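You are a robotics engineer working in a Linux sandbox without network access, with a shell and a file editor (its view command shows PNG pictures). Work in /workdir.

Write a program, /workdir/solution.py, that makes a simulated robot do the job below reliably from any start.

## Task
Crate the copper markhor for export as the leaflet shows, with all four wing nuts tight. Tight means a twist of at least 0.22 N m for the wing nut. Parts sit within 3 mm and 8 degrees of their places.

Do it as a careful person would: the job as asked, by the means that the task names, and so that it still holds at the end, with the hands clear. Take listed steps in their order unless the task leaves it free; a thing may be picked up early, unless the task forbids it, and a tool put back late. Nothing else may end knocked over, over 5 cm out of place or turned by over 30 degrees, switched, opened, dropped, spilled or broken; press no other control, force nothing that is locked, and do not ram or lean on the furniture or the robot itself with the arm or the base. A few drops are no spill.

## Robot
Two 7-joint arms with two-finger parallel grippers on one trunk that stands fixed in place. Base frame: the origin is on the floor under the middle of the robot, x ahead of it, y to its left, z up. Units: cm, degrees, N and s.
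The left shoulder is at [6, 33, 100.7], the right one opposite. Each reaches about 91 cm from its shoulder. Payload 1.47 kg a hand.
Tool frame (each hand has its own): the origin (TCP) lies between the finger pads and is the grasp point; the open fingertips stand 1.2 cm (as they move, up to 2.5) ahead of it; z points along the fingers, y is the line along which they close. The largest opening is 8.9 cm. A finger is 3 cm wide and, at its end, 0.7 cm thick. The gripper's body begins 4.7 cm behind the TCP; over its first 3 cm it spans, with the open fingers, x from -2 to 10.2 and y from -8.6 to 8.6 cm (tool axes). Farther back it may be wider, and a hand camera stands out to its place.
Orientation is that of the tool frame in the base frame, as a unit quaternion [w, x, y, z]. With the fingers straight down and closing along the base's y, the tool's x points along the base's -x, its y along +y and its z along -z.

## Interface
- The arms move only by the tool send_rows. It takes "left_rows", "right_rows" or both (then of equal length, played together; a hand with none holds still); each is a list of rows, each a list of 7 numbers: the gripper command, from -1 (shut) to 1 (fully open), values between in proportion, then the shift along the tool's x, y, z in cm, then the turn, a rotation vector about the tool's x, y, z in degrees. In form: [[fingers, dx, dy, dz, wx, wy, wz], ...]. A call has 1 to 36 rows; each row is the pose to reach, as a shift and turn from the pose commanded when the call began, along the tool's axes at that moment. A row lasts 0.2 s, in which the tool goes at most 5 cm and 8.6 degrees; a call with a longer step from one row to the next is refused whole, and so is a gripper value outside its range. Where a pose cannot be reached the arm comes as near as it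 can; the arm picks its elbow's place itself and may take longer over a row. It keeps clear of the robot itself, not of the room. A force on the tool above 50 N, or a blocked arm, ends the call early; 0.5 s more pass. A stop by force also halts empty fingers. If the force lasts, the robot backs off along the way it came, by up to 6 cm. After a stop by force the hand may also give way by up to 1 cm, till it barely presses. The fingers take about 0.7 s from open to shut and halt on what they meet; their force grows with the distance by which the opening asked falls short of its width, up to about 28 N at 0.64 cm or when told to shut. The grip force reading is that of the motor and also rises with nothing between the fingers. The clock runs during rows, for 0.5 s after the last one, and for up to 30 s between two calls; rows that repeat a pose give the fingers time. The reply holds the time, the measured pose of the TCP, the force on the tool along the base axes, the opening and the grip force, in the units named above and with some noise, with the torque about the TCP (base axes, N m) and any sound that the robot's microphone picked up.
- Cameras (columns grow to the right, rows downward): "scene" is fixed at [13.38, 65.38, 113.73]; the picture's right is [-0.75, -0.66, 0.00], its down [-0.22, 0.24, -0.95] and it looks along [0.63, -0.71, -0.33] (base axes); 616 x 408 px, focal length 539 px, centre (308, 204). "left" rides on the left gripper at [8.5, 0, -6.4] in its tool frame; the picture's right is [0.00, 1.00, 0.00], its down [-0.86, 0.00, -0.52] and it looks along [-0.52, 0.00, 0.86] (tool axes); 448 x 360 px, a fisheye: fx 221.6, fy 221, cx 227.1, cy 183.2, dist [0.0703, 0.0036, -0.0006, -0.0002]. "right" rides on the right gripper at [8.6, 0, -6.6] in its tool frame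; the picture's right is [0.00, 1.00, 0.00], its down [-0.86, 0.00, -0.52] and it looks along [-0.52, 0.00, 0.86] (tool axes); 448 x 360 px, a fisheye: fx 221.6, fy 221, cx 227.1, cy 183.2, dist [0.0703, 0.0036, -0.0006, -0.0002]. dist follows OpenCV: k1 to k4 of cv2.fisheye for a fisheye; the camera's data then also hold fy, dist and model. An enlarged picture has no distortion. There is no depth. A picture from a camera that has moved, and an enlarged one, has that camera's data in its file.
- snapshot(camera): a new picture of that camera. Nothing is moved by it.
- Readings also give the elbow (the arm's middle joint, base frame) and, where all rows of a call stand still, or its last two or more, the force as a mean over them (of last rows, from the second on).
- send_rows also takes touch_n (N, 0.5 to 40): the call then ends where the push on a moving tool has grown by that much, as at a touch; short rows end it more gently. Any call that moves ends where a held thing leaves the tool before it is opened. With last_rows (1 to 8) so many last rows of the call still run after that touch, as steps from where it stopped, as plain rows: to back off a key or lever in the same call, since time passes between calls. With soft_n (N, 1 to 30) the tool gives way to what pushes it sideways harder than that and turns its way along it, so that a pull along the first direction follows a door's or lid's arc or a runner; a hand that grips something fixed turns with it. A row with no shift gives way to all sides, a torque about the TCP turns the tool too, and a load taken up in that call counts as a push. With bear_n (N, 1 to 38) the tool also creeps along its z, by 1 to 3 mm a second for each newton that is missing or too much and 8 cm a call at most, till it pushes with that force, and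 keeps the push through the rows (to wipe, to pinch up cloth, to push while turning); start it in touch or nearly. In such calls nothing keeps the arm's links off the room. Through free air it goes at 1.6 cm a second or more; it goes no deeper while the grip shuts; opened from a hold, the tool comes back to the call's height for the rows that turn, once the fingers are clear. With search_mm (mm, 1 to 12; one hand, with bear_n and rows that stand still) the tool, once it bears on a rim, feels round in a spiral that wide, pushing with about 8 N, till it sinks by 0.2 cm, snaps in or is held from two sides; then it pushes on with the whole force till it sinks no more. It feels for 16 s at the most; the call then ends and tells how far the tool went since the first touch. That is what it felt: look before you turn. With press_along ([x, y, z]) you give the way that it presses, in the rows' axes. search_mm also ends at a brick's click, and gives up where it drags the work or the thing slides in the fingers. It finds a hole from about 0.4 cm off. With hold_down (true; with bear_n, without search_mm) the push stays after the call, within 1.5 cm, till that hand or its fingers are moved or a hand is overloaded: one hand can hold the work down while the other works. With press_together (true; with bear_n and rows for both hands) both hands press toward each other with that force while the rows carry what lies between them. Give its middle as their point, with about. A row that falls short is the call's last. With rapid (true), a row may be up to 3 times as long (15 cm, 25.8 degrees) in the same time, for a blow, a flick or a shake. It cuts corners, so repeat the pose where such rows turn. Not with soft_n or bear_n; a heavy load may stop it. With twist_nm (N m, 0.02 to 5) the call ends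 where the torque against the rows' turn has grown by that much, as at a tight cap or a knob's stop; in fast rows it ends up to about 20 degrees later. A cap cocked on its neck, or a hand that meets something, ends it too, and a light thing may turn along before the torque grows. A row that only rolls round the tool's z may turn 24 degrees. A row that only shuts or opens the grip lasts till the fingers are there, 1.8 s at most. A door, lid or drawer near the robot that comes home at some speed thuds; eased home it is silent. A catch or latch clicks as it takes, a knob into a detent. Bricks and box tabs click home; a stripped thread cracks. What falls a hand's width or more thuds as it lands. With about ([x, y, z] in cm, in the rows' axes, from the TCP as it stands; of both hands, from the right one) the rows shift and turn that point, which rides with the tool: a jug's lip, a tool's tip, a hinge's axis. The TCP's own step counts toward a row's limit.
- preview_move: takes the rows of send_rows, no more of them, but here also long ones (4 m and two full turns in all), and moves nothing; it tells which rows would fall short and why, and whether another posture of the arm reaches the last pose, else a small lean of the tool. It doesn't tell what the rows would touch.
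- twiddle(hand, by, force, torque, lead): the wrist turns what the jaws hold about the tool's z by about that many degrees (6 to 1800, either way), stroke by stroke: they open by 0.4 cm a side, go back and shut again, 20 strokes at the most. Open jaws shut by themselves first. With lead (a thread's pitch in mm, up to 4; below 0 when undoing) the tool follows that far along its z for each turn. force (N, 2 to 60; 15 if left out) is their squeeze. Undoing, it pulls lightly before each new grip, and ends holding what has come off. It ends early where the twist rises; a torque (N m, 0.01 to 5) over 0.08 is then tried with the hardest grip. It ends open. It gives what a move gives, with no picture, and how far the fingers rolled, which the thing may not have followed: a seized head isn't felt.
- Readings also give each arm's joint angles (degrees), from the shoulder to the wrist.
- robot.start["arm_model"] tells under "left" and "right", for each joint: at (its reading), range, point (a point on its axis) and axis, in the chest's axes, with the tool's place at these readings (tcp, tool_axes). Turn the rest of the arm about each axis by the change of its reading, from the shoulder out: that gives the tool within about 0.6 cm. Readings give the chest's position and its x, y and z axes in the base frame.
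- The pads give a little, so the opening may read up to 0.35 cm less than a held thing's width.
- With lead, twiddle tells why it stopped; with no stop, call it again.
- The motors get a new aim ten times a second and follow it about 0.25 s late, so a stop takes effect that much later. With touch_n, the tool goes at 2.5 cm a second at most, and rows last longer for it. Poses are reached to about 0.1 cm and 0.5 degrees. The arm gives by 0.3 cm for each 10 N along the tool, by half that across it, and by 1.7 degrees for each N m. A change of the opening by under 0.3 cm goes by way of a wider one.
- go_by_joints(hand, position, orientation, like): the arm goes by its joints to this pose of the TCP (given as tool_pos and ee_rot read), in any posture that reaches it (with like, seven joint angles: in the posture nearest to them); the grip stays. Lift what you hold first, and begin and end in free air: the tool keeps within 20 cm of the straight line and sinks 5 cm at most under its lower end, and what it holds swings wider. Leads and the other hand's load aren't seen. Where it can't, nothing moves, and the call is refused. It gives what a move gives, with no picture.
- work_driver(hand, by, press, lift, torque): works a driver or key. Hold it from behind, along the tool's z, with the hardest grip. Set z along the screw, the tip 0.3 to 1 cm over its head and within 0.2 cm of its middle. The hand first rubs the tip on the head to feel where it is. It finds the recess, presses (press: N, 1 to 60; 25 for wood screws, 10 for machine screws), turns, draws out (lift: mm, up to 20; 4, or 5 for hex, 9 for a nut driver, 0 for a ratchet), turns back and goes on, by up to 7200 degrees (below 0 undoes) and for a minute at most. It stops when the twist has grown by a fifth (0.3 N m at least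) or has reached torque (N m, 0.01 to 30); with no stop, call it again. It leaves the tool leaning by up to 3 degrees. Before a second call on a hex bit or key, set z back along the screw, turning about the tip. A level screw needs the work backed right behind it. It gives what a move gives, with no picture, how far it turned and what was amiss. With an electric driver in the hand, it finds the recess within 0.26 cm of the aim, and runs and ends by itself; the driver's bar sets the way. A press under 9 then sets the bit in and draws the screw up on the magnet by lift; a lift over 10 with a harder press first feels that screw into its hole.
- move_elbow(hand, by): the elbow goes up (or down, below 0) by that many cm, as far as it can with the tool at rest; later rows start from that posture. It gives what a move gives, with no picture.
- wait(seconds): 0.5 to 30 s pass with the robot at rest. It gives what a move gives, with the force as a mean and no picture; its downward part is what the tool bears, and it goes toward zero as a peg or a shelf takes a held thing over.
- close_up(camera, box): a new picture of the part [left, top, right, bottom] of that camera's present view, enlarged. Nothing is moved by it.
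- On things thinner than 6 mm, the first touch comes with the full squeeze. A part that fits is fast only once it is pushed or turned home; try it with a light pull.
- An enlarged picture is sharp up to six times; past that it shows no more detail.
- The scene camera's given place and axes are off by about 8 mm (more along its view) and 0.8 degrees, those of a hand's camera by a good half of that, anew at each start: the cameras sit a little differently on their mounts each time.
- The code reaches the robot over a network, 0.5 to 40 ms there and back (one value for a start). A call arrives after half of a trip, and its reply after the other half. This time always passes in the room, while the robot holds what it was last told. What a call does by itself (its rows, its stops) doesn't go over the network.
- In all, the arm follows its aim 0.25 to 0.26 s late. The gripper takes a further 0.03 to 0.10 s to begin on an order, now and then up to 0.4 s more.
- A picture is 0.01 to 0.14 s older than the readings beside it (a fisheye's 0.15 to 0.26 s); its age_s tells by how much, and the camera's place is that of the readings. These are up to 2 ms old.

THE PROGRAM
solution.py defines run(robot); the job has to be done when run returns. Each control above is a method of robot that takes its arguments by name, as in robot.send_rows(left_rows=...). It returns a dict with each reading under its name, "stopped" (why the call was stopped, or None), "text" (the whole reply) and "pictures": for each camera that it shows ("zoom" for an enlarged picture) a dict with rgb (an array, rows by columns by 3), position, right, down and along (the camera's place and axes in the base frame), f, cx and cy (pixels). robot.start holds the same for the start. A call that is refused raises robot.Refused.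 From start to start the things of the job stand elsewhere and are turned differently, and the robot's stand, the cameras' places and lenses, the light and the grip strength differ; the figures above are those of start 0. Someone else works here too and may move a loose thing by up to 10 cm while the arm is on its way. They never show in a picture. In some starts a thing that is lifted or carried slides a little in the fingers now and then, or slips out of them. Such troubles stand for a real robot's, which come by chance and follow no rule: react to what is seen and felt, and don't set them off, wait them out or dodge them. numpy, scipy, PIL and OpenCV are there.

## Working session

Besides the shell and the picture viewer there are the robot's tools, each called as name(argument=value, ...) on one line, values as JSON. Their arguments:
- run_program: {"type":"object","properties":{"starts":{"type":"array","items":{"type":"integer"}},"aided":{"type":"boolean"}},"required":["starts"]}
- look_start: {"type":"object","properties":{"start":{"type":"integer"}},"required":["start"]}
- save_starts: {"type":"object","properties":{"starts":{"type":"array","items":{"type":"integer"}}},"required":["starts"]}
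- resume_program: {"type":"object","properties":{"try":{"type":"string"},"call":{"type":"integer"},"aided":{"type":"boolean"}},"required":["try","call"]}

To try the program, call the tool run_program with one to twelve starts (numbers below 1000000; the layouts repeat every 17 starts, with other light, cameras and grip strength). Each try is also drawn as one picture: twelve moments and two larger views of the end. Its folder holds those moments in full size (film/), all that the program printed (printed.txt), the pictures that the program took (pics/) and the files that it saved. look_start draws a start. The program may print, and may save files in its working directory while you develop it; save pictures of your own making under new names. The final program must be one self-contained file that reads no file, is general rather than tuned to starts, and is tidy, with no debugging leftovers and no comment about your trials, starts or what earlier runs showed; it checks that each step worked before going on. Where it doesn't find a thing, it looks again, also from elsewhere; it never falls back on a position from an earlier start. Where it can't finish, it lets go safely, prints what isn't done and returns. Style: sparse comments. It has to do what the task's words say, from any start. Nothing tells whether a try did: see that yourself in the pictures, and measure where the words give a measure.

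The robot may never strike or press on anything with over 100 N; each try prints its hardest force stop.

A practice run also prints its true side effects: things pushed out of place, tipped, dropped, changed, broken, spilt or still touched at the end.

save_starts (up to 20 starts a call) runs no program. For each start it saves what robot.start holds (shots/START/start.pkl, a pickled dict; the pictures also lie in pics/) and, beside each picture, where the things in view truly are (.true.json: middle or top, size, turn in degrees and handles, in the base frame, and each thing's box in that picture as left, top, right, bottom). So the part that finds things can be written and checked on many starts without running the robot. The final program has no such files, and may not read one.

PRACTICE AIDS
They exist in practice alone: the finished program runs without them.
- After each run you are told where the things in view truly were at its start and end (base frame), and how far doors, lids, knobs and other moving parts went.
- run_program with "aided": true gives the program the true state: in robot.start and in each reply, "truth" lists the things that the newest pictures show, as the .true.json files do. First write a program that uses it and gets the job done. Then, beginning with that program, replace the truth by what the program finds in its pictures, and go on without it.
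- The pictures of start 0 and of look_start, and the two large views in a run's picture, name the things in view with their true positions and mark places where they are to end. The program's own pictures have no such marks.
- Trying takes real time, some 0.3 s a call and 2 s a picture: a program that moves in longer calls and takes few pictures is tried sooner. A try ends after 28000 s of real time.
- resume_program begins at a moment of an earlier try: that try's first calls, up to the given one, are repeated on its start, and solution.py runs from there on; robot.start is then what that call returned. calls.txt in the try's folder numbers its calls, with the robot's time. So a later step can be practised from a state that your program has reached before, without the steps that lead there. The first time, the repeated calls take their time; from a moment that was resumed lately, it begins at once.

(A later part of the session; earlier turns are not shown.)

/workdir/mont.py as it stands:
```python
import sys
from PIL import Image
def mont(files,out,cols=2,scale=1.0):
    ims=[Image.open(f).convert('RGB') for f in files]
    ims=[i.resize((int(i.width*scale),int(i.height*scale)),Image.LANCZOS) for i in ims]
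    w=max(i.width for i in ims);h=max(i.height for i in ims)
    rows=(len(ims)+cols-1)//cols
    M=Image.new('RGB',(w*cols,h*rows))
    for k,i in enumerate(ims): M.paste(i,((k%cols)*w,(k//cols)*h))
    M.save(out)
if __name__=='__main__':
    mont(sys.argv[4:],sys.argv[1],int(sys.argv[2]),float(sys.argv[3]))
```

```bash
cd /workdir; grep -vE " found |shares|crate (left|right)|choose|check |~ row|step|stroke" runs/028_start4/notes.txt | cut -c1-110 | head -230
```

```text
7 pallet 0.31 <74.80 -5.20 72.20|0.0 0.0 0.0>
21 calibrate right <75.47 -4.94 73.74|0.0 0.0 0.4> [0.91 0.89 0.90 0.97] <-0.09 -0.14 -0.87|0.2 0.1 0.0>
55 calibrate left <75.60 -4.99 73.95|0.0 0.0 0.6> [0.94 0.92 0.92 0.96] <0.10 0.33 0.23|0.5 -0.1 -0.2>
74 gripped foam 5.61 <-0.09 -0.05 -0.05|0.0 0.3 0.1> [-0.90 1.50 2.10]
82 sight foam 0.69 <0.01 0.06 0.17|2.2 0.3 0.1> 5.61
85 down <-0.01 -0.01 0.23|0.3 0.0 0.2> [0.10 -0.30 0.40]
90 sight foam 0.77 <-0.03 0.03 -0.06|0.5 0.2 0.3> 5.61
90   off foam [0.12 0.30 1.84]
96 sight foam 0.65 <0.05 0.09 -0.14|3.4 0.0 0.2> 6.61
96   off foam [0.09 0.14 1.56]
96 == 1 built; real 178 s, clock 153
107 gripped markhor 6.48 <-0.06 -0.10 -0.22|0.0 0.5 0.1> [0.90 1.30 3.00]
115 sight markhor 0.59 <0.05 0.12 -0.04|0.4 -0.2 -0.3> 6.48
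117 down <0.03 0.04 0.05|-0.2 -0.1 0.0> [0.60 -0.70 0.50]
121 sight markhor 0.56 <-0.04 0.01 -0.05|0.9 -0.5 -0.2> 6.48
121   off markhor [0.09 0.12 0.74]
127 sight markhor 0.49 <-0.01 -0.07 0.04|-0.3 -0.2 0.2> 7.52
127   off markhor [0.15 0.14 0.96]
127 == 2 built; real 247 s, clock 205
150 rods 0.62 0.58
169 sight markhor 0.54 <0.06 0.10 0.17|0.2 -0.8 0.4> 8.86
169   off markhor [0.11 0.24 0.92]
169 == 2 built; real 302 s, clock 266
179 gripped post 2.58 <-0.03 -0.05 -0.05|-0.3 0.2 0.3> [-0.50 -0.80 0.30]
187 sight post 0.92 <-0.03 -0.05 0.01|-0.3 0.1 -0.1> 2.58
190 down <-0.03 -0.00 0.06|-0.0 -0.1 -0.1> [-0.40 -0.50 -0.10]
194 sight post 0.82 <-0.04 -0.04 -0.07|0.1 0.1 -0.0> 2.58
194   off post [0.05 0.02 0.33]
200 sight post 0.84 <0.00 0.02 0.09|0.0 0.1 0.0> 3.56
200   off post [0.03 0.08 0.34]
200 == 3 built; real 339 s, clock 308
210 gripped post 2.59 <0.03 -0.01 0.00|-0.2 -0.0 0.0> [-0.40 0.80 0.10]
219 sight post 0.83 <0.02 -0.06 -0.00|0.1 0.5 0.3> 2.59
225 down <-0.22 -0.01 -0.03|-0.2 0.3 0.4> [-0.10 -0.50 0.80]
229 sight post 0.93 <0.07 -0.02 0.08|0.2 -0.2 0.3> 2.59
229   off post [0.25 0.26 0.10]
235 sight post 0.96 <-0.00 -0.01 0.02|0.1 -0.2 0.6> 3.58
235   off post [0.17 0.11 0.52]
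235 == 4 built; real 373 s, clock 343
244 gripped post 2.59 <0.02 -0.08 -0.05|-0.0 0.1 0.1> [-0.10 0.60 -0.10]
252 sight post 0.91 <-0.03 0.03 -0.10|0.2 -0.3 0.2> 2.59
258 down <-0.01 -0.09 0.01|-0.2 -0.4 -0.0> [0.30 0.00 1.10]
262 sight post 0.94 <-0.09 0.02 -0.05|0.4 0.7 0.1> 2.59
262   off post [0.07 0.05 0.37]
268 sight post 0.89 <0.02 0.04 -0.00|0.2 -0.3 -0.0> 3.61
268   off post [0.06 0.05 0.22]
268 == 5 built; real 404 s, clock 377
278 gripped post 2.62 <0.07 0.00 -0.11|0.2 0.1 0.3> [-0.40 -0.10 0.60]
287 sight post 0.95 <-0.08 0.07 0.11|0.3 0.2 0.3> 2.62
293 down <-0.03 0.06 0.01|0.2 -0.2 -0.1> [0.70 -0.20 1.20]
297 sight post 0.80 <0.06 0.07 -0.10|0.1 -0.8 0.7> 2.62
297   off post [0.03 0.11 1.10]
303 sight post 0.94 <0.00 0.01 0.20|0.3 0.9 -0.6> 3.61
303   off post [0.06 0.14 0.37]
303 == 6 built; real 441 s, clock 414
312 gripped long slat 0.58 <0.10 -0.04 0.03|0.2 0.0 -0.0> [0.50 -0.50 0.00]
321 sight long slat 0.90 <0.03 0.06 0.11|0.8 0.4 0.5> 0.58
323 swept <0.13 0.03 -1.49|-0.1 0.2 -0.1> [-0.90 -0.60 0.20]
327 sight long slat 0.86 <0.04 0.04 0.06|0.8 0.2 0.5> 0.58
327 ends [-8.44 -0.01 -1.37 8.76 -0.03 -1.49]
328 down <0.00 -0.02 0.07|0.0 0.1 0.0> [0.50 0.40 0.80]
332 sight long slat 0.75 <0.09 -0.23 0.52|1.7 0.5 0.8> 0.58
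332   off long slat [0.58 0.83 1.09]
339 sight long slat 0.90 <-0.25 0.07 -0.53|0.9 0.1 0.4> 0.58
342 swept <-0.02 -0.03 -1.52|0.1 -0.2 0.0> [0.00 0.00 0.10]
346 sight long slat 0.82 <-0.03 0.02 -0.03|0.4 0.2 0.5> 0.58
346 ends [-8.64 -0.07 -1.55 8.56 -0.03 -1.55]
347 down <-0.02 -0.08 0.03|-0.2 0.2 -0.1> [0.30 -0.10 0.50]
351 sight long slat 0.61 <-0.00 0.01 0.18|-0.0 -1.1 -0.4> 0.58
351   off long slat [0.18 0.27 1.35]
357 sight long slat 0.94 <0.02 0.10 -0.10|2.4 0.9 0.8> 1.58
357   off long slat [0.13 0.05 1.75]
357 == 7 built; real 527 s, clock 477
366 gripped long slat 0.60 <-0.14 0.14 0.02|-0.1 0.0 0.3> [-0.20 -0.80 0.70]
375 sight long slat 0.85 <0.41 -0.15 -0.09|-0.1 -3.0 0.4> 0.60
377 swept <0.00 0.05 -1.65|-0.2 0.2 -0.2> [0.10 0.60 -1.10]
381 sight long slat 0.84 <0.04 -0.19 0.03|0.3 -0.1 0.5> 0.60
381 ends [-8.56 0.03 -1.60 8.64 0.02 -1.64]
382 down <-0.08 -0.05 0.01|-0.3 -0.1 0.0> [-0.30 0.20 0.50]
386 sight long slat 0.80 <0.63 -0.51 -0.34|1.7 -0.5 1.8> 0.60
386   off long slat [0.79 0.46 1.79]
393 sight long slat 0.77 <-0.56 -0.16 0.28|0.3 0.2 0.4> 0.60
396 swept <0.05 0.10 -1.61|-0.4 0.1 0.2> [0.80 1.00 -1.20]
400 sight long slat 0.80 <-0.11 -0.13 0.08|0.6 0.2 0.5> 0.60
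400 ends [-8.66 0.08 -1.47 8.54 0.15 -1.57]
401 down <-0.01 0.00 0.00|0.1 -0.1 -0.2> [0.30 -0.40 0.80]
405 sight long slat 0.81 <-0.28 0.27 0.52|-4.5 1.1 -0.5> 0.60
405   off long slat [0.75 0.72 5.12]
412 sight long slat 0.91 <0.25 -0.18 -0.54|-0.2 -1.1 0.5> 0.60
414 swept <0.07 -0.06 -1.75|-0.1 -0.4 -0.0> [-0.30 -0.30 0.20]
418 sight long slat 0.95 <0.02 -0.20 -0.01|-0.2 -0.0 0.4> 0.60
418 ends [-8.51 -0.08 -1.81 8.69 -0.09 -1.69]
419 down <-0.11 0.08 0.01|0.2 0.2 0.1> [-0.80 -0.80 0.20]
423 sight long slat 0.77 <-0.69 0.20 0.32|-0.5 0.8 -0.8> 0.60
423   off long slat [0.63 0.42 1.44]
430 sight long slat 0.93 <0.72 -0.14 -0.37|-0.2 -1.5 0.5> 0.60
432 swept <0.02 0.09 -1.65|-0.1 -0.3 -0.2> [0.80 0.30 0.80]
436 sight long slat 0.80 <-0.03 -0.16 0.02|0.4 0.4 0.5> 0.60
436 ends [-8.61 0.12 -1.61 8.59 0.12 -1.65]
437 down <0.08 -0.01 -0.01|0.4 -0.1 -0.1> [-0.50 -0.20 1.60]
441 sight long slat 0.73 <-0.19 -0.11 0.10|-0.9 0.1 0.5> 0.60
441   off long slat [0.18 0.10 0.94]
447 sight long slat 0.88 <0.03 -0.11 -0.08|-0.1 0.1 0.0> 1.62
447   off long slat [0.07 0.03 1.04]
447 == 8 built; real 690 s, clock 584
456 gripped short slat 0.63 <0.04 0.00 0.14|-0.4 0.1 0.2> [-0.70 -0.10 -0.40]
465 sight short slat 0.90 <-0.06 -0.02 -0.14|0.1 -0.8 0.7> 0.63
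467 swept <-0.05 -0.04 -1.63|-0.0 0.1 -0.1> [0.80 -0.40 0.10]
471 sight short slat 0.89 <-0.06 -0.04 0.04|-0.6 1.1 0.6> 0.63
471 ends [-5.71 -0.01 -1.48 5.49 -0.04 -1.72]
472 down <-0.05 0.00 0.00|-0.2 0.3 0.0> [-0.20 0.10 0.80]
476 sight short slat 0.70 <1.08 -0.39 -0.30|3.5 -1.7 2.1> 0.63
476   off short slat [1.03 0.46 4.31]
485 sight short slat 0.79 <-0.93 -0.02 0.25|0.3 0.5 0.6> 0.63
490 swept <-0.07 0.10 -1.58|0.0 0.2 -0.1> [-0.60 1.00 0.00]
494 sight short slat 0.77 <-0.04 -0.05 0.02|0.3 0.4 0.5> 0.63
494 ends [-5.71 0.11 -1.50 5.49 0.08 -1.63]
495 down <-0.03 0.05 0.04|0.2 0.1 0.0> [0.20 0.60 0.40]
499 sight short slat 0.73 <0.05 0.12 0.30|-2.9 1.6 -0.5> 0.63
499   off short slat [0.24 0.49 3.71]
505 sight short slat 0.78 <-0.06 -0.20 -0.30|2.3 -1.3 0.9> 1.59
505   off short slat [0.16 0.06 0.90]
505 == 9 built; real 783 s, clock 657
514 gripped short slat 0.62 <0.10 0.09 -0.08|0.1 0.2 0.4> [0.30 0.50 -0.40]
523 sight short slat 0.75 <0.22 -0.06 0.05|0.7 -0.7 0.4> 0.62
526 swept <-0.06 0.08 -1.61|0.0 0.3 0.1> [0.00 -0.10 0.00]
530 sight short slat 0.81 <0.01 0.00 0.05|1.6 0.1 0.3> 0.62
530 ends [-5.65 0.13 -1.51 5.55 0.14 -1.59]
532 down <0.07 -0.14 0.07|-0.1 -0.3 0.0> [-0.30 1.10 0.80]
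536 sight short slat 0.80 <-0.21 0.15 -0.06|0.4 0.3 -0.3> 0.62
536   off short slat [0.22 0.06 1.63]
542 sight short slat 0.89 <0.11 -0.19 0.05|1.9 -0.0 0.8> 1.59
542   off short slat [0.14 0.11 0.40]
542 == 10 built; real 830 s, clock 700
552 gripped long slat 0.60 <0.03 -0.04 -0.02|0.2 0.3 0.1> [-1.30 0.00 -0.20]
561 sight long slat 0.81 <0.12 0.06 0.15|0.5 0.7 0.5> 0.60
564 swept <-0.00 0.13 -1.62|0.1 0.3 -0.0> [0.30 0.40 -0.40]
568 sight long slat 0.90 <0.02 0.03 0.05|0.3 -0.1 0.4> 0.60
568 ends [-8.58 0.13 -1.52 8.62 0.10 -1.61]
569 down <-0.05 -0.05 -0.00|-0.3 0.3 0.2> [-0.90 -0.60 1.10]
573 sight long slat 0.84 <0.01 0.02 0.11|-0.1 0.3 0.4> 0.60
573   off long slat [0.44 0.14 0.96]
579 sight long slat 0.94 <-0.02 0.14 -0.11|2.5 -0.5 0.2> 1.59
579   off long slat [0.53 0.08 1.81]
579 TROUBLE the long slat does not sit in its place
595 guess long slat 0.74 [50.82 -5.03 81.27] 2.63
604 examine long slat 0.97 [50.77 -5.08 81.48] 1.20
604   off long slat [0.15 0.11 1.21]
604 == 11 built; real 1008 s, clock 807
613 gripped long slat 0.64 <0.02 -0.57 0.03|1.0 -0.1 0.3> [-13.50 0.10 2.70]
621 sight long slat 0.80 <0.24 -0.13 0.21|0.6 -0.4 0.5> 0.59
624 swept <0.03 0.07 -1.61|0.1 0.0 0.1> [0.50 0.40 -1.20]
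628 sight long slat 0.82 <-0.03 -0.17 -0.01|0.1 0.2 0.4> 0.59
628 ends [-8.61 0.06 -1.58 8.59 0.07 -1.65]
629 down <-0.03 -0.05 -0.03|-0.1 0.1 0.0> [0.80 -0.30 1.20]
633 sight long slat 0.70 <-0.01 -0.12 0.03|0.6 0.2 0.4> 0.59
633   off long slat [0.27 0.09 0.88]
639 sight long slat 0.90 <-0.44 -0.07 -0.03|-1.2 -0.4 0.0> 1.59
639   off long slat [0.73 0.04 1.04]
639 TROUBLE the long slat does not sit in its place
655 guess long slat 0.70 [63.47 -5.17 81.35] 2.82
664 examine long slat 0.97 [63.42 -5.27 81.59] 0.58
664   off long slat [0.09 0.06 0.88]
664 == 12 built; real 1210 s, clock 950
674 gripped short slat 0.58 <-0.03 0.09 0.02|-0.2 -0.0 -0.1> [-0.60 0.30 0.40]
683 sight short slat 0.92 <-0.12 -0.01 0.14|0.3 0.1 0.4> 0.58
686 swept <-0.06 0.05 -1.59|0.3 0.5 -0.2> [-0.70 0.30 0.20]
690 sight short slat 0.87 <0.02 -0.02 -0.01|-0.3 -0.1 0.4> 0.58
690 ends [-5.64 0.06 -1.56 5.56 0.03 -1.64]
691 down <0.01 0.01 0.09|-0.2 -0.1 -0.0> [1.00 -0.60 0.70]
695 sight short slat 0.94 <-0.02 -0.03 -0.03|0.3 0.4 0.3> 0.58
695   off short slat [0.43 0.09 0.55]
701 sight short slat 0.90 <-0.03 -0.08 -0.02|-1.0 -0.5 0.5> 1.61
701   off short slat [0.29 0.09 0.66]
701 == 13 built; real 1269 s, clock 1024
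710 gripped short slat 0.60 <-0.01 -0.01 -0.10|-0.1 -0.1 0.4> [-2.90 0.30 0.20]
718 sight short slat 0.85 <0.11 0.03 0.23|1.1 -0.7 0.6> 0.60
722 swept <-0.01 -0.04 -1.59|0.2 -0.2 -0.1> [-0.20 0.20 0.30]
726 sight short slat 0.83 <-0.05 0.02 0.11|1.3 1.1 0.4> 0.60
726 ends [-5.66 -0.01 -1.39 5.54 -0.06 -1.56]
728 down <0.07 0.07 0.24|0.0 0.0 0.0> [-0.20 0.00 1.60]
733 sight short slat 0.93 <0.01 0.00 0.07|1.7 0.2 0.2> 0.60
733   off short slat [0.14 0.18 0.51]
739 sight short slat 0.93 <-0.01 -0.05 -0.11|0.9 -0.1 0.4> 1.60
739   off short slat [0.54 0.09 1.30]
739 TROUBLE the short slat does not sit in its place
755 guess short slat 0.63 [57.15 4.29 81.23] 5.45
764 examine short slat 0.99 [57.05 4.11 81.49] 0.35
764   off short slat [0.28 0.48 1.32]
764 == 14 built; real 1424 s, clock 1132
779 gripped lid 2.79 <0.04 -0.03 -0.04|0.3 -0.2 0.2> [0.10 -0.10 -0.20]
786 sight lid 0.44 <-0.03 -0.05 0.17|-0.3 0.1 -0.1> 2.79
791 down <0.02 -0.08 0.73|-0.1 0.1 0.2> [0.60 0.80 0.70]
792 felt [-0.05 0.16 -0.58] [-0.40 -1.10 0.00]
793 down <0.16 -0.04 0.12|-0.1 0.1 0.3> [-0.20 -0.30 0.80]
797 sight lid 0.39 <0.03 -0.10 0.04|-0.4 0.3 -0.1> 2.79
797 TROUBLE the lid is not seen where it should be
818 guess lid 0.90 [74.09 -33.63 74.95] 0.10
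827 examine lid 0.91 [74.06 -33.65 75.00] 0.16
840 gripped lid 2.82 <-0.07 -0.01 -0.02|0.1 0.1 -0.1> [-0.80 -0.50 0.50]
846 sight lid 0.77 <-0.00 -0.01 -0.07|-0.0 -0.2 0.3> 2.82
849 down <-0.04 0.01 0.66|0.0 0.2 0.0> [1.30 -0.90 0.50]
850 felt [0.02 -0.18 -0.61] [0.20 0.50 -0.90]
851 down <-0.15 -0.06 0.02|-0.4 -0.2 -0.3> [0.20 -0.40 -0.20]
855 sight lid 0.73 <0.01 0.02 0.01|0.2 0.2 0.3> 2.82
855   off lid [0.18 0.06 0.31]
861 sight lid 0.73 <-0.04 -0.01 -0.01|-0.0 -0.0 0.0> 3.85
861   off lid [0.16 0.08 0.30]
861 == 15 built; real 1669 s, clock 1339
877 gripped wing nut 1.41 <-0.11 -0.05 -0.11|0.1 -0.2 0.2> [-0.10 -0.30 0.60]
885 sight wing nut 0.98 <0.03 -0.02 -0.05|-0.0 -0.1 -1.1> 1.41
885 rod [0.91 0.36] [-0.11 -0.04 0.00]
889 down <0.03 0.01 0.46|0.1 0.0 -0.2> [0.70 0.30 0.40]
894 sight wing nut 0.83 <-0.11 0.03 -0.00|-0.1 -0.4 -16.8> 1.33
894   off wing nut [0.11 0.32 15.98]
900 sight wing nut 0.64 <0.15 0.10 -0.69|4.6 5.6 1.8> 2.30
900   off wing nut [0.15 0.59 61.86]
900 == 16 built; real 1729 s, clock 1385
915 gripped wing nut 1.40 <-0.06 -0.07 -0.02|-0.2 0.1 -0.0> [0.40 0.20 1.30]
923 sight wing nut 0.88 <0.12 -0.03 0.19|0.0 0.2 1.1> 1.40
923 rod [0.89 0.80] [0.00 0.06 0.00]
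925 down <-0.03 0.03 -0.03|-0.0 0.2 -0.1> [-0.20 -0.10 0.10]
929 sight wing nut 0.89 <0.04 -0.04 0.03|0.0 0.2 1.5> 1.40
929   off wing nut [0.07 0.01 0.52]
935 sight wing nut 0.90 <-0.01 0.03 0.02|0.1 0.7 -1.0> 2.39
935   off wing nut [0.04 0.05 37.67]
935 == 17 built; real 1785 s, clock 1431
951 gripped wing nut 1.41 <0.01 -0.05 -0.07|-0.0 0.3 0.4> [-0.20 0.90 0.70]
958 sight wing nut 0.91 <0.01 -0.01 0.08|0.0 -0.0 1.5> 1.41
958 rod [0.91 0.86] [-0.07 -0.01 0.00]
```

```bash
cd /workdir; grep -vE " found |shares|crate (left|right)|choose|check |~ row|step|stroke" runs/028_start4/notes.txt | cut -c1-110 | tail -n +231 | head -90; grep -E "crate right" runs/028_start4/notes.txt | sed -n 12,50p | cut -c1-80
```

```text
960 down <-0.03 0.05 -0.03|-0.0 -0.1 0.1> [-0.70 0.30 -0.20]
964 sight wing nut 0.92 <0.05 -0.03 0.03|0.0 -0.1 1.3> 1.41
964   off wing nut [0.08 0.02 0.29]
970 sight wing nut 0.87 <0.05 0.01 0.05|-0.1 -0.1 -0.4> 2.41
970   off wing nut [0.13 0.06 30.80]
970 == 18 built; real 1835 s, clock 1471
986 gripped wing nut 1.39 <0.01 -0.02 0.01|-0.1 -0.4 -0.1> [-0.30 -0.20 -0.30]
993 sight wing nut 0.92 <0.12 -0.01 0.11|-0.1 0.0 -1.5> 1.39
993 rod [0.81 0.80] [-0.14 -0.02 0.00]
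997 down <-0.00 -0.06 0.54|-0.0 0.1 0.2> [-0.40 0.80 -0.30]
998 felt [0.23 -0.18 -0.64] [-0.50 0.50 0.90]
999 down <-0.27 -0.15 -0.11|-0.4 -0.2 -0.0> [-0.30 -0.10 0.30]
1003 sight wing nut 0.85 <-0.02 0.02 0.01|-0.1 -0.1 -1.7> 1.39
1003   off wing nut [0.21 0.11 0.47]
1009 sight wing nut 0.89 <-0.01 -0.01 -0.00|-0.5 -0.2 0.3> 2.40
1009   off wing nut [0.22 0.12 52.16]
1009 == 19 built; real 1896 s, clock 1521
1024 sight wing nut 0.54 <-0.27 1.12 0.57|0.0 0.0 99.1> 4.38
1049 TROUBLE the wing nut was not gripped by its hub
1068 sight wing nut 0.73 <0.01 -0.04 -0.01|0.0 0.0 -15.0> 4.42
1210 sight wing nut 0.64 <-0.38 0.37 -0.63|0.0 0.0 119.0> 4.42
1210 == 19 built; real 2525 s, clock 1792
1225 sight wing nut 0.86 <-0.03 0.06 0.05|0.0 0.0 -38.1> 4.40
1390 sight wing nut 0.85 <1.10 -1.96 -0.72|0.0 0.0 95.9> 4.36
1390 == 19 built; real 3198 s, clock 2025
1405 sight wing nut 0.80 <-0.24 0.14 -0.06|0.0 0.0 -30.3> 4.40
1504 sight wing nut 0.92 <-0.26 0.28 -0.66|0.0 0.0 -71.1> 4.43
1504 == 19 built; real 3425 s, clock 2195
1519 sight wing nut 0.63 <0.11 0.13 0.51|0.0 0.0 124.4> 4.36
1616 sight wing nut 0.81 <-0.04 0.16 -0.61|0.0 0.0 83.7> 4.36
1616 == 19 built; real 3706 s, clock 2364
1631 sight wing nut 0.50 <0.04 0.29 0.01|0.0 0.0 114.9> 4.38
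1663 sight wing nut 0.61 <-0.10 0.74 -0.16|0.0 0.0 101.8> 4.38
1663 TROUBLE the wing nut is stuck above the lid
1682 sight wing nut 0.74 <-0.10 0.24 -0.17|0.0 0.0 -69.0> 4.39
1703 sight wing nut 0.53 <-0.70 0.87 0.08|0.0 0.0 108.5> 4.38
1703 TROUBLE the wing nut is stuck above the lid
1722 sight wing nut 0.62 <-0.08 0.15 -0.31|0.0 0.0 108.8> 4.36
1762 TROUBLE the crate is not where it was
1793 sight wing nut 0.84 <-0.18 0.19 -0.58|0.0 0.0 104.9> 4.38
1812 sight wing nut 0.86 <-0.36 0.34 -0.61|0.0 0.0 102.5> 4.38
1812 == 19 built; real 4124 s, clock 2627
1827 sight wing nut 0.83 <0.02 -0.04 -0.65|0.0 0.0 99.0> 4.39
1848 sight wing nut 0.83 <0.30 -0.20 -0.68|0.0 0.0 95.2> 4.34
1848 == 19 built; real 4183 s, clock 2666
1863 sight wing nut 0.84 <-0.06 -0.01 -0.66|0.0 0.0 110.2> 4.41
1889 sight wing nut 0.79 <-0.15 0.65 -0.52|0.0 0.0 99.1> 4.36
1889 == 19 built; real 4266 s, clock 2709
1908 set [0.14 -0.08 0.28] [1.80 -2.20 3.30]
1915 home <0.18 0.35 0.35|1.6 0.0 -0.2>
1915 TROUBLE the crate does not stand between its cleats
1932 set [0.15 -0.02 -0.07] [2.80 0.50 -1.80]
1940 home <0.01 0.01 -0.05|0.0 0.0 -0.1>
1940 == 19 built; real 4387 s, clock 2788
227 crate right 0.61 <57.05 -4.96 73.56|1.0 0.6 0.7>
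233 crate right 0.70 <56.99 -5.22 73.85|0.8 -0.4 0.8>
250 crate right 0.77 <57.02 -5.03 73.83|0.1 -0.3 0.0>
260 crate right 0.76 <57.01 -5.04 73.83|0.0 -0.3 0.1>
266 crate right 0.77 <57.01 -5.03 73.82|0.0 -0.4 0.1>
285 crate right 0.82 <56.93 -5.07 73.89|0.1 -0.2 0.2>
295 crate right 0.83 <56.95 -5.03 73.89|0.1 -0.2 0.1>
301 crate right 0.82 <56.96 -5.04 73.87|0.0 -0.2 0.1>
319 crate right 0.84 <56.95 -5.03 73.88|-0.0 -0.1 0.3>
325 crate right 0.82 <57.02 -4.98 73.79|-0.1 -0.1 0.3>
330 crate right 0.82 <57.07 -4.96 73.73|-0.3 -0.1 0.1>
337 crate right 0.84 <57.00 -5.01 73.82|-0.1 -0.1 0.2>
344 crate right 0.84 <56.95 -5.06 73.87|-0.1 -0.1 0.1>
349 crate right 0.87 <56.90 -5.12 73.91|-0.1 -0.1 0.1>
355 crate right 0.86 <56.91 -5.12 73.90|-0.1 -0.2 0.1>
373 crate right 0.79 <56.91 -5.12 73.94|-0.1 -0.2 0.0>
379 crate right 0.81 <56.88 -5.17 73.97|-0.1 -0.1 0.1>
384 crate right 0.86 <56.88 -5.19 73.97|-0.1 -0.2 -0.0>
391 crate right 0.83 <56.89 -5.23 73.95|-0.2 -0.1 -0.1>
398 crate right 0.76 <56.89 -5.20 73.95|-0.1 -0.1 -0.0>
403 crate right 0.83 <56.90 -5.23 73.94|-0.1 -0.2 -0.2>
410 crate right 0.78 <56.93 -5.14 73.88|-0.1 -0.2 -0.1>
416 crate right 0.78 <56.90 -5.20 73.91|-0.1 -0.1 -0.2>
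421 crate right 0.86 <56.89 -5.29 73.95|-0.2 -0.2 -0.3>
428 crate right 0.77 <56.89 -5.24 73.93|-0.1 -0.2 -0.2>
434 crate right 0.73 <56.84 -5.30 73.96|-0.1 -0.1 -0.2>
439 crate right 0.79 <56.87 -5.27 73.93|-0.1 -0.1 -0.2>
445 crate right 0.78 <56.87 -5.27 73.93|-0.1 -0.1 -0.2>
463 crate right 0.75 <56.85 -5.26 73.97|-0.1 -0.2 -0.2>
469 crate right 0.82 <56.90 -5.13 73.87|-0.0 -0.1 -0.1>
474 crate right 0.80 <56.87 -5.31 73.95|-0.2 -0.2 -0.2>
483 crate right 0.77 <56.86 -5.26 73.96|-0.1 -0.2 -0.1>
492 crate right 0.67 <56.85 -5.25 73.95|-0.1 -0.2 -0.2>
497 crate right 0.80 <56.85 -5.42 74.00|-0.1 -0.2 0.0>
503 crate right 0.81 <56.84 -5.43 74.00|-0.1 -0.2 0.0>
521 crate right 0.72 <56.87 -5.42 73.97|-0.2 -0.2 0.0>
528 crate right 0.74 <56.83 -5.38 73.96|-0.2 -0.2 0.3>
534 crate right 0.80 <56.88 -5.37 73.93|-0.2 -0.3 0.1>
540 crate right 0.79 <56.88 -5.37 73.93|-0.2 -0.3 0.1>
```

```bash
cd /workdir; d=runs/028_start4/show; python3 mont.py tmp/a.png 4 0.75 $d/0332* $d/0386* $d/0476* $d/0639* $d/0797* $d/0786* ; python3 mont.py tmp/b.png 4 0.75 $d/1024* $d/1210* $d/1390* $d/1631* $d/1663* $d/0885*rod*; grep -B1 -E "^(332|386|405|476|639|797|786|1024|1210|1390) sight" runs/028_start4/notes.txt | grep shares;  grep -E "^(57[0-9]|63[0-9]|73[0-9]|102[0-4]|120[0-9]|138[0-9]) crate" runs/028_start4/notes.txt
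```

```text
332    shares [0.75 1.00]
386    shares [0.91 0.80]
405    shares [0.81 0.91]
476    shares [0.70 0.96]
639    shares [0.98 0.90]
786    shares [0.44 0.75]
797    shares [0.39 0.80]
1024    shares [0.54 0.68]
1210    shares [0.92 0.64]
1390    shares [0.97 0.85]
571 crate right 0.68 <56.55 -5.55 74.23|0.3 0.0 0.4>
577 crate right 0.68 <56.53 -5.56 74.25|0.4 0.1 0.4>
631 crate right 0.59 <56.71 -5.31 74.04|0.0 0.1 0.6>
637 crate right 0.57 <56.70 -5.30 74.02|-0.0 0.1 0.7>
731 crate right 0.63 <56.93 -5.22 73.82|-0.3 -0.2 0.1>
737 crate right 0.61 <56.61 -5.40 74.20|0.5 -0.1 0.6>
1022 crate left 0.76 <56.97 -5.24 73.71|-0.3 0.4 0.1>
1208 crate left 0.70 <56.24 -6.82 73.60|-0.2 0.2 8.9>
1388 crate left 0.57 <54.40 -4.60 74.18|0.7 1.1 6.5>
```

View /workdir/tmp/a.png

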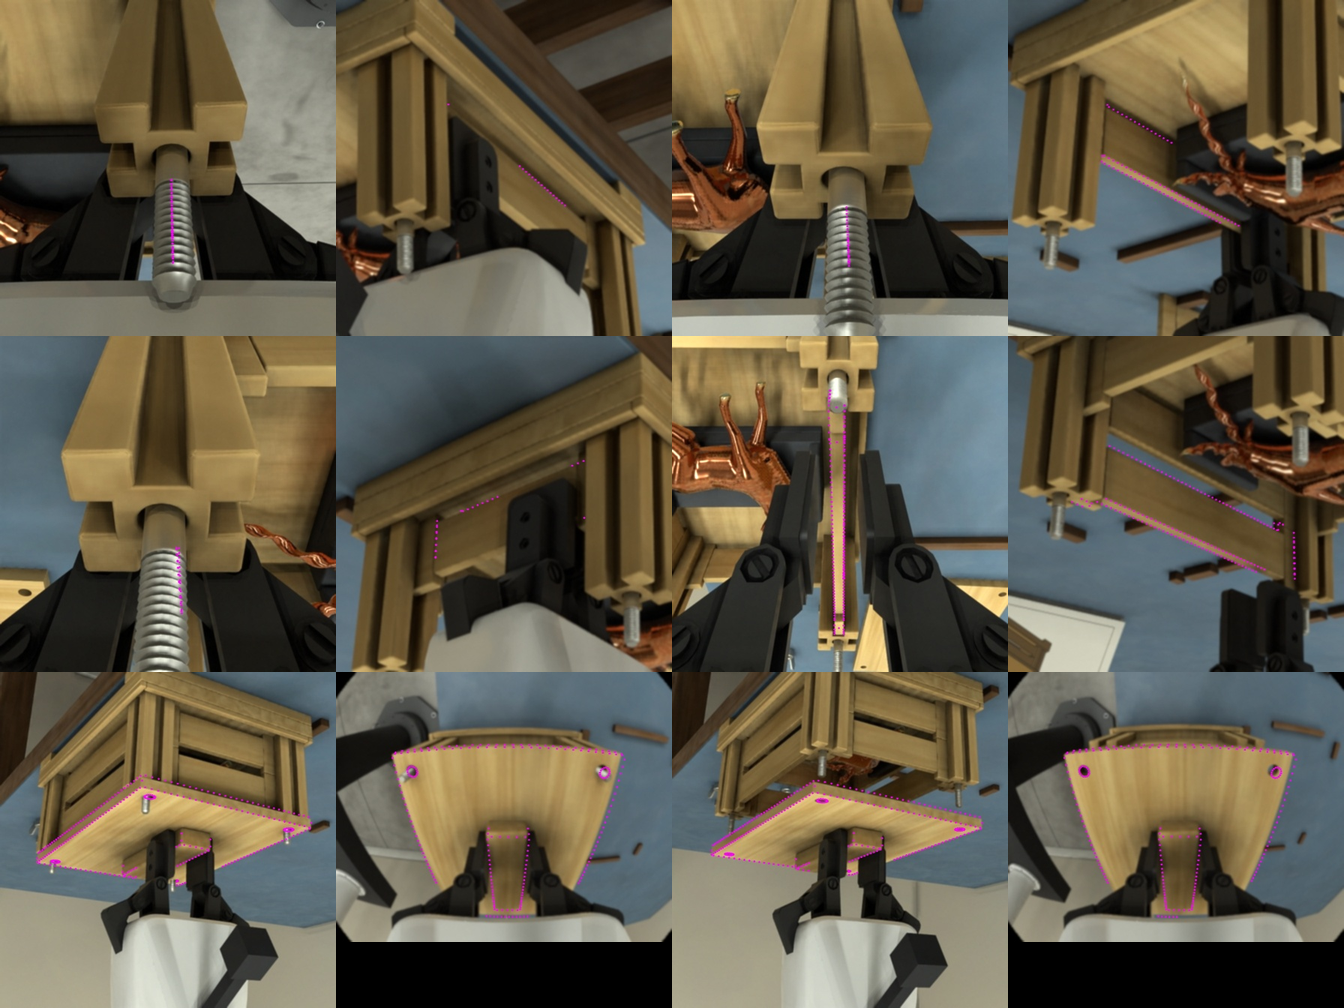

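View /workdir/tmp/b.png

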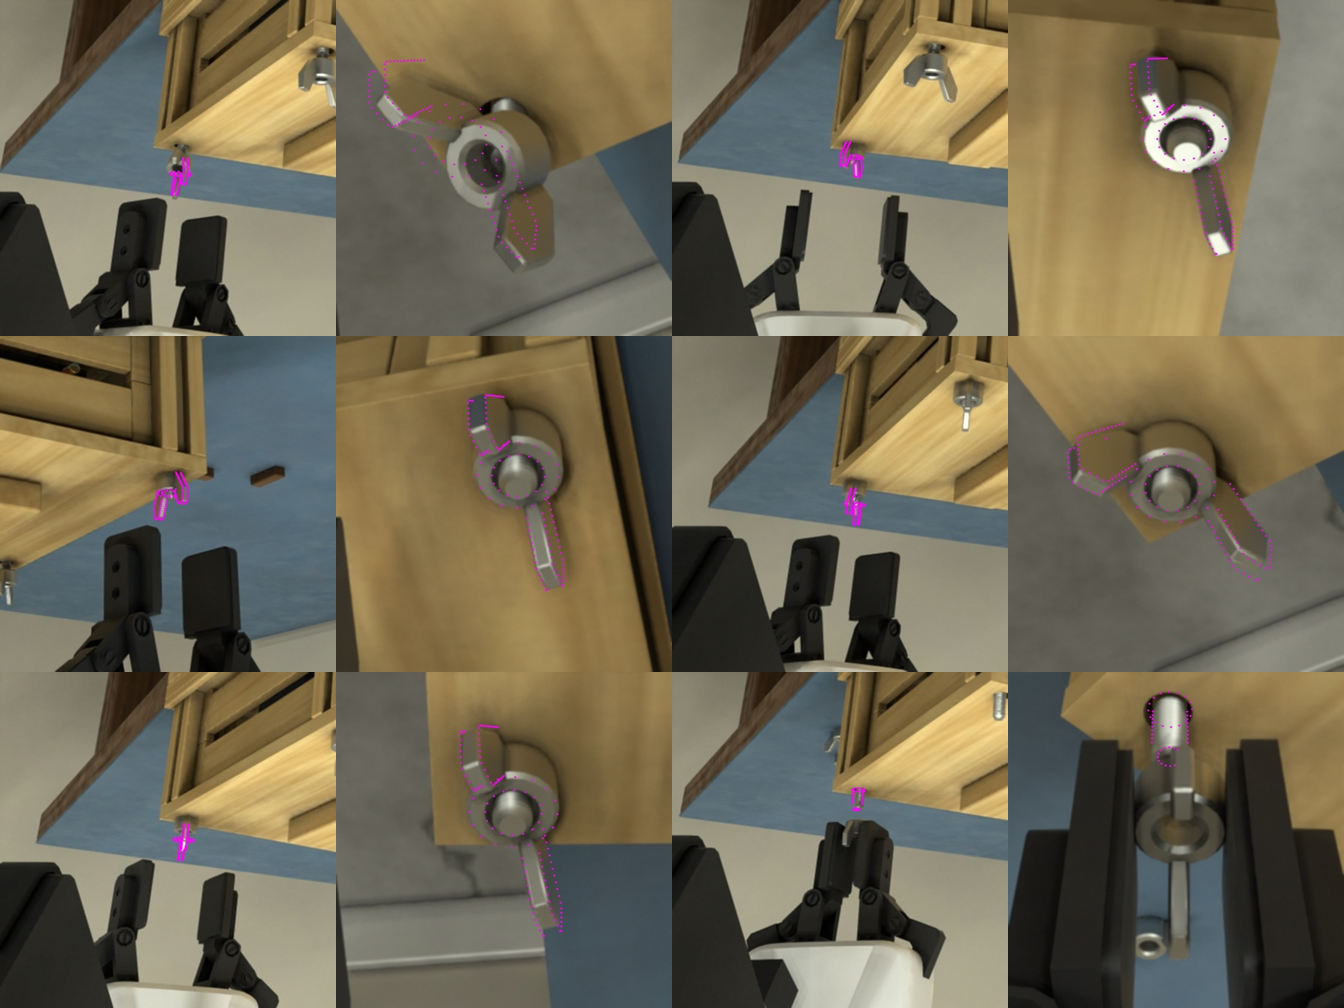

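```bash
cd /workdir; cat > nuts.py <<'EOF'
import sys,re
for d in sys.argv[1:]:
    line=''
    for l in open(f'runs/{d}/notes.txt'):
        p=l.split()
        if p[1]=='step': line+=' %d'%round(float(p[3])*100)
        elif p[1]=='stroke':
            v=re.findall(r'-?\d+\.\d+',l); line+=' S[%s,w%s]'%(int(float(v[3])),v[4][:3]) if float(v[3])>-60 else ' S'
        elif line and p[1] in('==','TROUBLE','FAILED'): print(p[0],line,'|',' '.join(p[1:8]) if p[1]!='==' else ''); line=''
EOF
python3 nuts.py 028_start4; grep -vE " found |shares|crate (left|right)|check |~ row|step|stroke| ends|off|gripped post" runs/028_start1/notes.txt | cut -c1-100 | awk '$1>300' | grep -E "TROUBLE|swept|guess|examine|nut|FAILED|gone|down|felt" | head -120
```

```text
1049  3 1 2 5 6 4 2 4 2 3 S S S | TROUBLE the wing nut was not gripped
1210  3 0 6 1 3 2 3 2 3 4 S S 7 8 6 6 9 4 6 7 4 5 S[-14,w1.3] 3 -2 -1 7 9 3 8 8 10 8 4 S S S[8,w1.4] 8 8 14 13 14 9 13 12 17 19 19 16 20 19 16 22 13 13 19 13 19 17 19 21 21 S S S S S S S 12 16 20 19 21 25 23 29 30 35 | 
1390  4 4 2 0 6 5 3 -1 -1 3 S S S[-46,w1.2] 10 6 11 10 9 11 11 12 13 12 8 9 10 12 6 8 12 14 16 14 13 19 18 12 13 S S S S[9,w1.3] 3 1 6 5 1 12 8 10 10 9 14 15 12 12 13 15 15 13 16 13 15 17 12 21 13 S S S S 1 1 7 0 4 7 10 5 8 9 8 17 5 S S[89,w1.3] 9 21 13 19 13 18 17 22 18 29 29 26 31 32 | 
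1504  8 0 2 2 -1 3 -1 3 2 1 S S S S S S S S S S S S S[75,w1.3] 15 11 20 21 19 29 30 33 | 
1616  3 5 3 2 -3 -1 0 9 4 1 S S S S S S S S S S S S S[77,w1.3] 11 15 22 20 19 27 27 25 25 36 | 
1663  3 -2 -2 -3 2 23 32 27 32 29 37 | TROUBLE the wing nut is stuck above
1703  5 3 0 7 -6 -1 26 39 | TROUBLE the wing nut is stuck above
1762  1 3 -13 -7 -11 -2 31 32 24 23 31 26 28 25 33 | TROUBLE the crate is not where it
1812  7 -4 3 -3 -10 2 17 34 | 
1848  5 2 4 -1 -4 15 31 35 | 
1889  6 7 1 0 -6 -4 22 19 22 32 34 | 
332 swept <0.11 0.01 -1.69|0.2 0.2 -0.0> [0.20 0.60 -0.30]
337 down <0.02 -0.08 0.07|-0.0 0.1 0.2> [0.10 -0.30 0.90]
353 swept <0.00 0.03 -1.58|0.1 -0.2 -0.4> [0.70 -0.80 -0.20]
358 down <-0.10 -0.04 0.03|-0.0 0.2 -0.0> [1.00 -1.10 0.60]
372 swept <0.05 0.08 -1.67|0.0 -0.2 -0.4> [-0.70 -0.10 -0.90]
378 down <-0.01 -0.11 0.12|0.3 0.3 -0.0> [-0.40 0.40 0.20]
396 swept <0.09 0.28 0.62|0.4 -2.9 -0.0> [1.00 -0.60 0.30]
412 swept <0.02 -0.06 -1.73|-0.3 -0.6 0.5> [-0.80 1.30 1.70]
417 TROUBLE the long slat does not go into its place
440 guess long slat 0.77 [69.16 14.40 75.60] 0.10
449 examine long slat 0.89 [69.20 14.36 75.77] 0.58
479 swept <0.04 -0.00 -1.52|-0.1 0.1 -0.3> [-0.20 -0.10 0.10]
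485 down <0.15 0.09 0.12|0.4 -0.0 0.0> [0.20 0.40 -0.10]
495 TROUBLE the long slat does not sit in its place
511 guess long slat 0.78 [50.36 -5.27 80.07] 1.07
520 examine long slat 0.89 [50.32 -5.88 78.00] 0.48
539 TROUBLE the long slat was not gripped
555 guess long slat 0.78 [50.36 -5.01 80.08] 0.74
564 examine long slat 0.87 [50.32 -5.89 77.98] 0.32
595 swept <0.14 -0.03 -1.58|0.1 -0.0 -0.1> [0.40 0.40 1.80]
611 swept <0.10 0.07 -1.65|0.1 -0.6 0.2> [0.10 -0.20 0.20]
617 down <0.13 0.08 0.03|0.1 -0.0 -0.2> [-0.40 -0.30 0.20]
647 swept <-0.00 -0.03 -1.56|0.1 -0.2 0.1> [0.00 -0.10 0.00]
653 down <-0.04 0.03 0.15|-0.5 -0.0 0.0> [-0.20 -0.10 0.90]
684 swept <0.04 0.07 -1.50|0.1 -0.1 -0.1> [0.30 0.10 -0.40]
689 down <0.01 -0.12 -0.04|-0.2 0.0 0.0> [-0.60 -1.20 0.20]
705 swept <-0.15 0.02 -0.72|-0.0 -2.7 0.3> [-0.30 0.90 1.70]
721 swept <0.11 0.15 -0.39|0.6 -4.8 -0.1> [0.60 1.10 0.80]
734 swept <-0.05 0.08 -1.48|-0.2 0.1 0.0> [0.00 -0.10 0.20]
740 down <0.08 -0.16 1.36|-0.0 -0.1 -0.0> [0.00 -0.40 0.10]
751 swept <-0.02 0.16 -0.30|0.3 -4.3 0.3> [1.10 0.50 1.70]
756 TROUBLE the short slat does not go into its place
780 guess short slat 0.79 [57.62 18.69 75.68] 0.44
789 examine short slat 0.99 [57.62 18.67 75.76] 0.39
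809 swept <-0.11 -0.11 -1.50|0.2 0.0 -0.1> [-0.20 0.00 0.40]
814 down <-0.11 0.16 -0.04|0.3 0.4 -0.1> [0.10 -0.90 0.10]
847 swept <0.01 0.03 -1.54|0.2 -0.3 0.0> [-0.20 -0.10 0.50]
852 down <-0.00 -0.11 0.08|0.0 0.3 0.0> [0.20 -0.20 0.40]
867 swept <-0.12 0.03 -1.62|0.0 0.1 0.3> [-0.30 -0.50 -1.30]
872 down <-0.01 0.11 0.09|0.0 0.3 0.0> [-0.70 -0.20 -0.10]
904 swept <0.03 -0.12 -1.67|-0.1 -0.3 0.0> [0.80 0.50 0.00]
909 down <-0.06 0.06 0.01|0.0 0.3 0.0> [-0.20 -0.40 1.30]
938 swept <-0.06 0.03 -1.56|0.2 -0.1 0.1> [0.60 0.40 0.60]
943 down <-0.03 -0.01 -0.00|-0.2 -0.0 0.1> [-0.10 -0.60 0.80]
975 swept <0.02 -0.03 -1.49|-0.1 -0.2 -0.1> [0.40 -0.30 0.20]
980 down <0.03 0.09 0.02|-0.1 0.5 0.0> [-0.80 0.20 0.70]
1010 swept <0.06 0.02 -1.49|0.3 -0.2 -0.2> [0.80 -0.70 0.00]
1015 down <0.08 -0.09 0.01|0.3 -0.2 0.1> [0.10 -0.30 1.50]
1058 down <0.05 -0.10 0.77|-0.1 -0.0 0.0> [-1.10 -0.30 -0.30]
1059 felt [-0.25 0.14 -0.60] [0.00 0.10 -1.20]
1060 down <0.18 0.06 0.17|-0.0 -1.4 0.2> [0.80 -0.60 1.50]
1071 choose wing nut right <0.00 0.00 2.85|180.0 0.0 0.0> <50.66 -14.39 84.84|0.0 0.0 -0.8> 0.62
1087 gripped wing nut 1.40 <0.00 -0.01 -0.02|-0.0 -0.2 -0.2> [-0.60 -0.90 -0.20]
1095 sight wing nut 0.88 <0.20 -0.00 0.16|-0.0 0.3 2.2> 1.40
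1100 down <0.04 0.00 0.55|-0.1 0.3 0.0> [-0.70 1.10 0.40]
1101 felt [-0.10 -0.59 -0.51] [1.30 -0.10 1.50]
1102 down <-0.32 0.47 0.03|-0.1 0.2 -0.6> [0.40 -0.20 0.30]
1107 sight wing nut 0.88 <0.15 -0.01 0.08|0.0 0.1 -1.4> 1.40
1113 sight wing nut 0.76 <0.16 -0.03 -0.02|-0.7 -0.8 -0.2> 2.39
1113 choose wing nut right <0.00 0.00 2.85|180.0 0.0 0.0> <62.88 4.32 85.00|0.0 0.0 -0.6> 0.68
1131 gripped wing nut 1.39 <-0.07 -0.18 -0.10|-0.3 0.0 0.3> [-0.60 1.00 -0.30]
1139 sight wing nut 0.95 <0.02 -0.02 -0.01|0.0 0.1 0.3> 1.39
1146 down <-0.04 0.04 0.45|-0.1 -0.0 0.1> [0.30 -0.40 0.40]
1151 sight wing nut 0.76 <0.38 -0.00 0.51|-0.1 6.3 0.1> 1.39
1157 sight wing nut 0.81 <-0.54 -0.04 -0.57|-0.1 5.6 0.8> 1.39
1160 down <-0.07 -0.03 0.14|-0.1 0.2 0.0> [0.30 -0.30 -0.30]
1164 sight wing nut 0.70 <-0.15 -0.10 0.06|0.1 -0.3 -3.9> 1.39
1170 sight wing nut 0.62 <1.37 -0.40 -0.02|-3.2 12.6 10.4> 2.39
1170 TROUBLE the wing nut does not sit in its place
1186 guess wing nut 0.48 [46.35 9.22 85.18] 12.01
1195 examine wing nut 0.37 [48.25 6.42 83.96] 87.60
1195 guess wing nut 0.43 [43.22 10.79 84.63] 99.47
1204 examine wing nut 0.42 [49.01 14.72 74.89] 8.63
1204 guess wing nut 0.42 [65.82 4.88 74.18] 79.28
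1213 examine wing nut 0.67 [65.54 1.17 85.36] 2.57
1213 choose wing nut right <0.00 0.00 2.85|180.0 0.0 0.0> <63.08 4.08 84.91|0.0 0.0 -0.3> 0.63
1227 gripped wing nut 0.01 <-0.04 -0.05 0.13|-0.3 -0.1 0.1> [0.20 0.20 0.00]
1229 TROUBLE the wing nut was not gripped
1245 guess wing nut 0.60 [84.20 -14.81 74.03] 83.88
1254 examine wing nut 0.35 [83.72 -13.28 84.68] 86.51
1254 guess wing nut 0.49 [73.48 16.53 74.45] 94.53
1263 examine wing nut 0.71 [77.06 16.43 74.09] 1.51
1263 choose wing nut left <0.19 -0.23 2.92|156.3 -72.9 20.6> <58.36 11.11 73.83|0.0 0.0 -30.0> -0.08
1272 gripped wing nut 4.67 <0.03 -0.01 -0.92|0.2 -0.1 -0.1> [-0.80 -0.20 1.80]
1273 TROUBLE the wing nut was not gripped
1290 guess wing nut 0.48 [92.99 25.58 84.35] 102.88
1299 examine wing nut 0.54 [93.05 23.69 84.53] 91.56
1299 choose wing nut right <0.00 0.00 2.85|180.0 0.0 0.0> <63.11 4.07 84.87|0.0 0.0 -0.2> 0.55
1316 gripped wing nut 1.40 <-0.01 -0.01 -0.04|-0.1 -0.1 -0.0> [-0.30 -0.30 -0.10]
1324 sight wing nut 0.85 <0.14 -0.07 0.20|0.0 0.3 0.4> 1.40
1330 down <-0.06 -0.04 0.02|0.0 -0.1 -0.0> [-0.40 -0.60 0.50]
1334 sight wing nut 0.89 <0.00 -0.05 0.02|0.0 0.4 0.3> 1.40
1340 sight wing nut 0.90 <-0.03 -0.01 0.00|-0.0 0.1 -0.9> 1.40
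1347 down <-0.12 -0.02 -0.13|0.1 0.2 -0.3> [1.10 -0.70 1.70]
1351 sight wing nut 0.88 <0.02 -0.03 0.04|0.1 0.3 -0.3> 1.40
1357 sight wing nut 0.86 <-0.01 -0.01 -0.01|-0.0 0.1 -0.8> 1.40
1360 down <0.12 -0.02 0.54|-0.1 0.1 0.1> [-0.70 0.60 -0.10]
1361 felt [0.15 -0.11 -0.66] [0.70 -0.50 0.50]
1362 down <-0.07 -0.01 -0.13|-0.1 0.2 0.2> [0.80 -0.10 1.40]
1366 sight wing nut 0.88 <0.01 -0.02 0.01|0.0 0.2 -0.6> 1.40
1372 sight wing nut 0.78 <-0.08 0.00 0.03|-0.1 0.8 0.6> 2.40
1372 TROUBLE the wing nut does not sit in its place
1388 guess wing nut 0.62 [62.64 4.49 85.58] 1.69
1397 examine wing nut 0.97 [62.65 4.49 85.90] 0.50
1397 choose wing nut right <0.00 0.00 2.85|180.0 0.0 0.0> <49.83 4.01 84.89|0.0 0.0 1.5> 0.51
1413 gripped wing nut 1.42 <0.16 -0.14 0.02|-0.1 0.1 0.1> [-0.20 -0.40 1.10]
1420 sight wing nut 0.82 <0.31 -0.00 0.41|-0.0 0.2 0.3> 1.42
1423 down <0.07 -0.03 0.16|-0.0 -0.2 0.0> [-0.90 0.20 -0.10]
1427 sight wing nut 0.90 <0.08 -0.04 0.03|0.0 0.1 -0.6> 1.42
1433 sight wing nut 0.90 <0.08 -0.03 0.05|-0.6 0.4 -0.1> 2.39
1433 TROUBLE the wing nut does not sit in its place
1449 guess wing nut 0.65 [49.89 4.24 85.58] 1.07
1458 examine wing nut 0.99 [49.88 4.23 85.88] 1.19
1476 guess wing nut 0.47 [96.74 10.66 85.22] 99.47
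1485 examine wing nut 0.65 [93.30 10.48 84.83] 79.96
1485 FAILED Impasse the wing nut is out of reach
```

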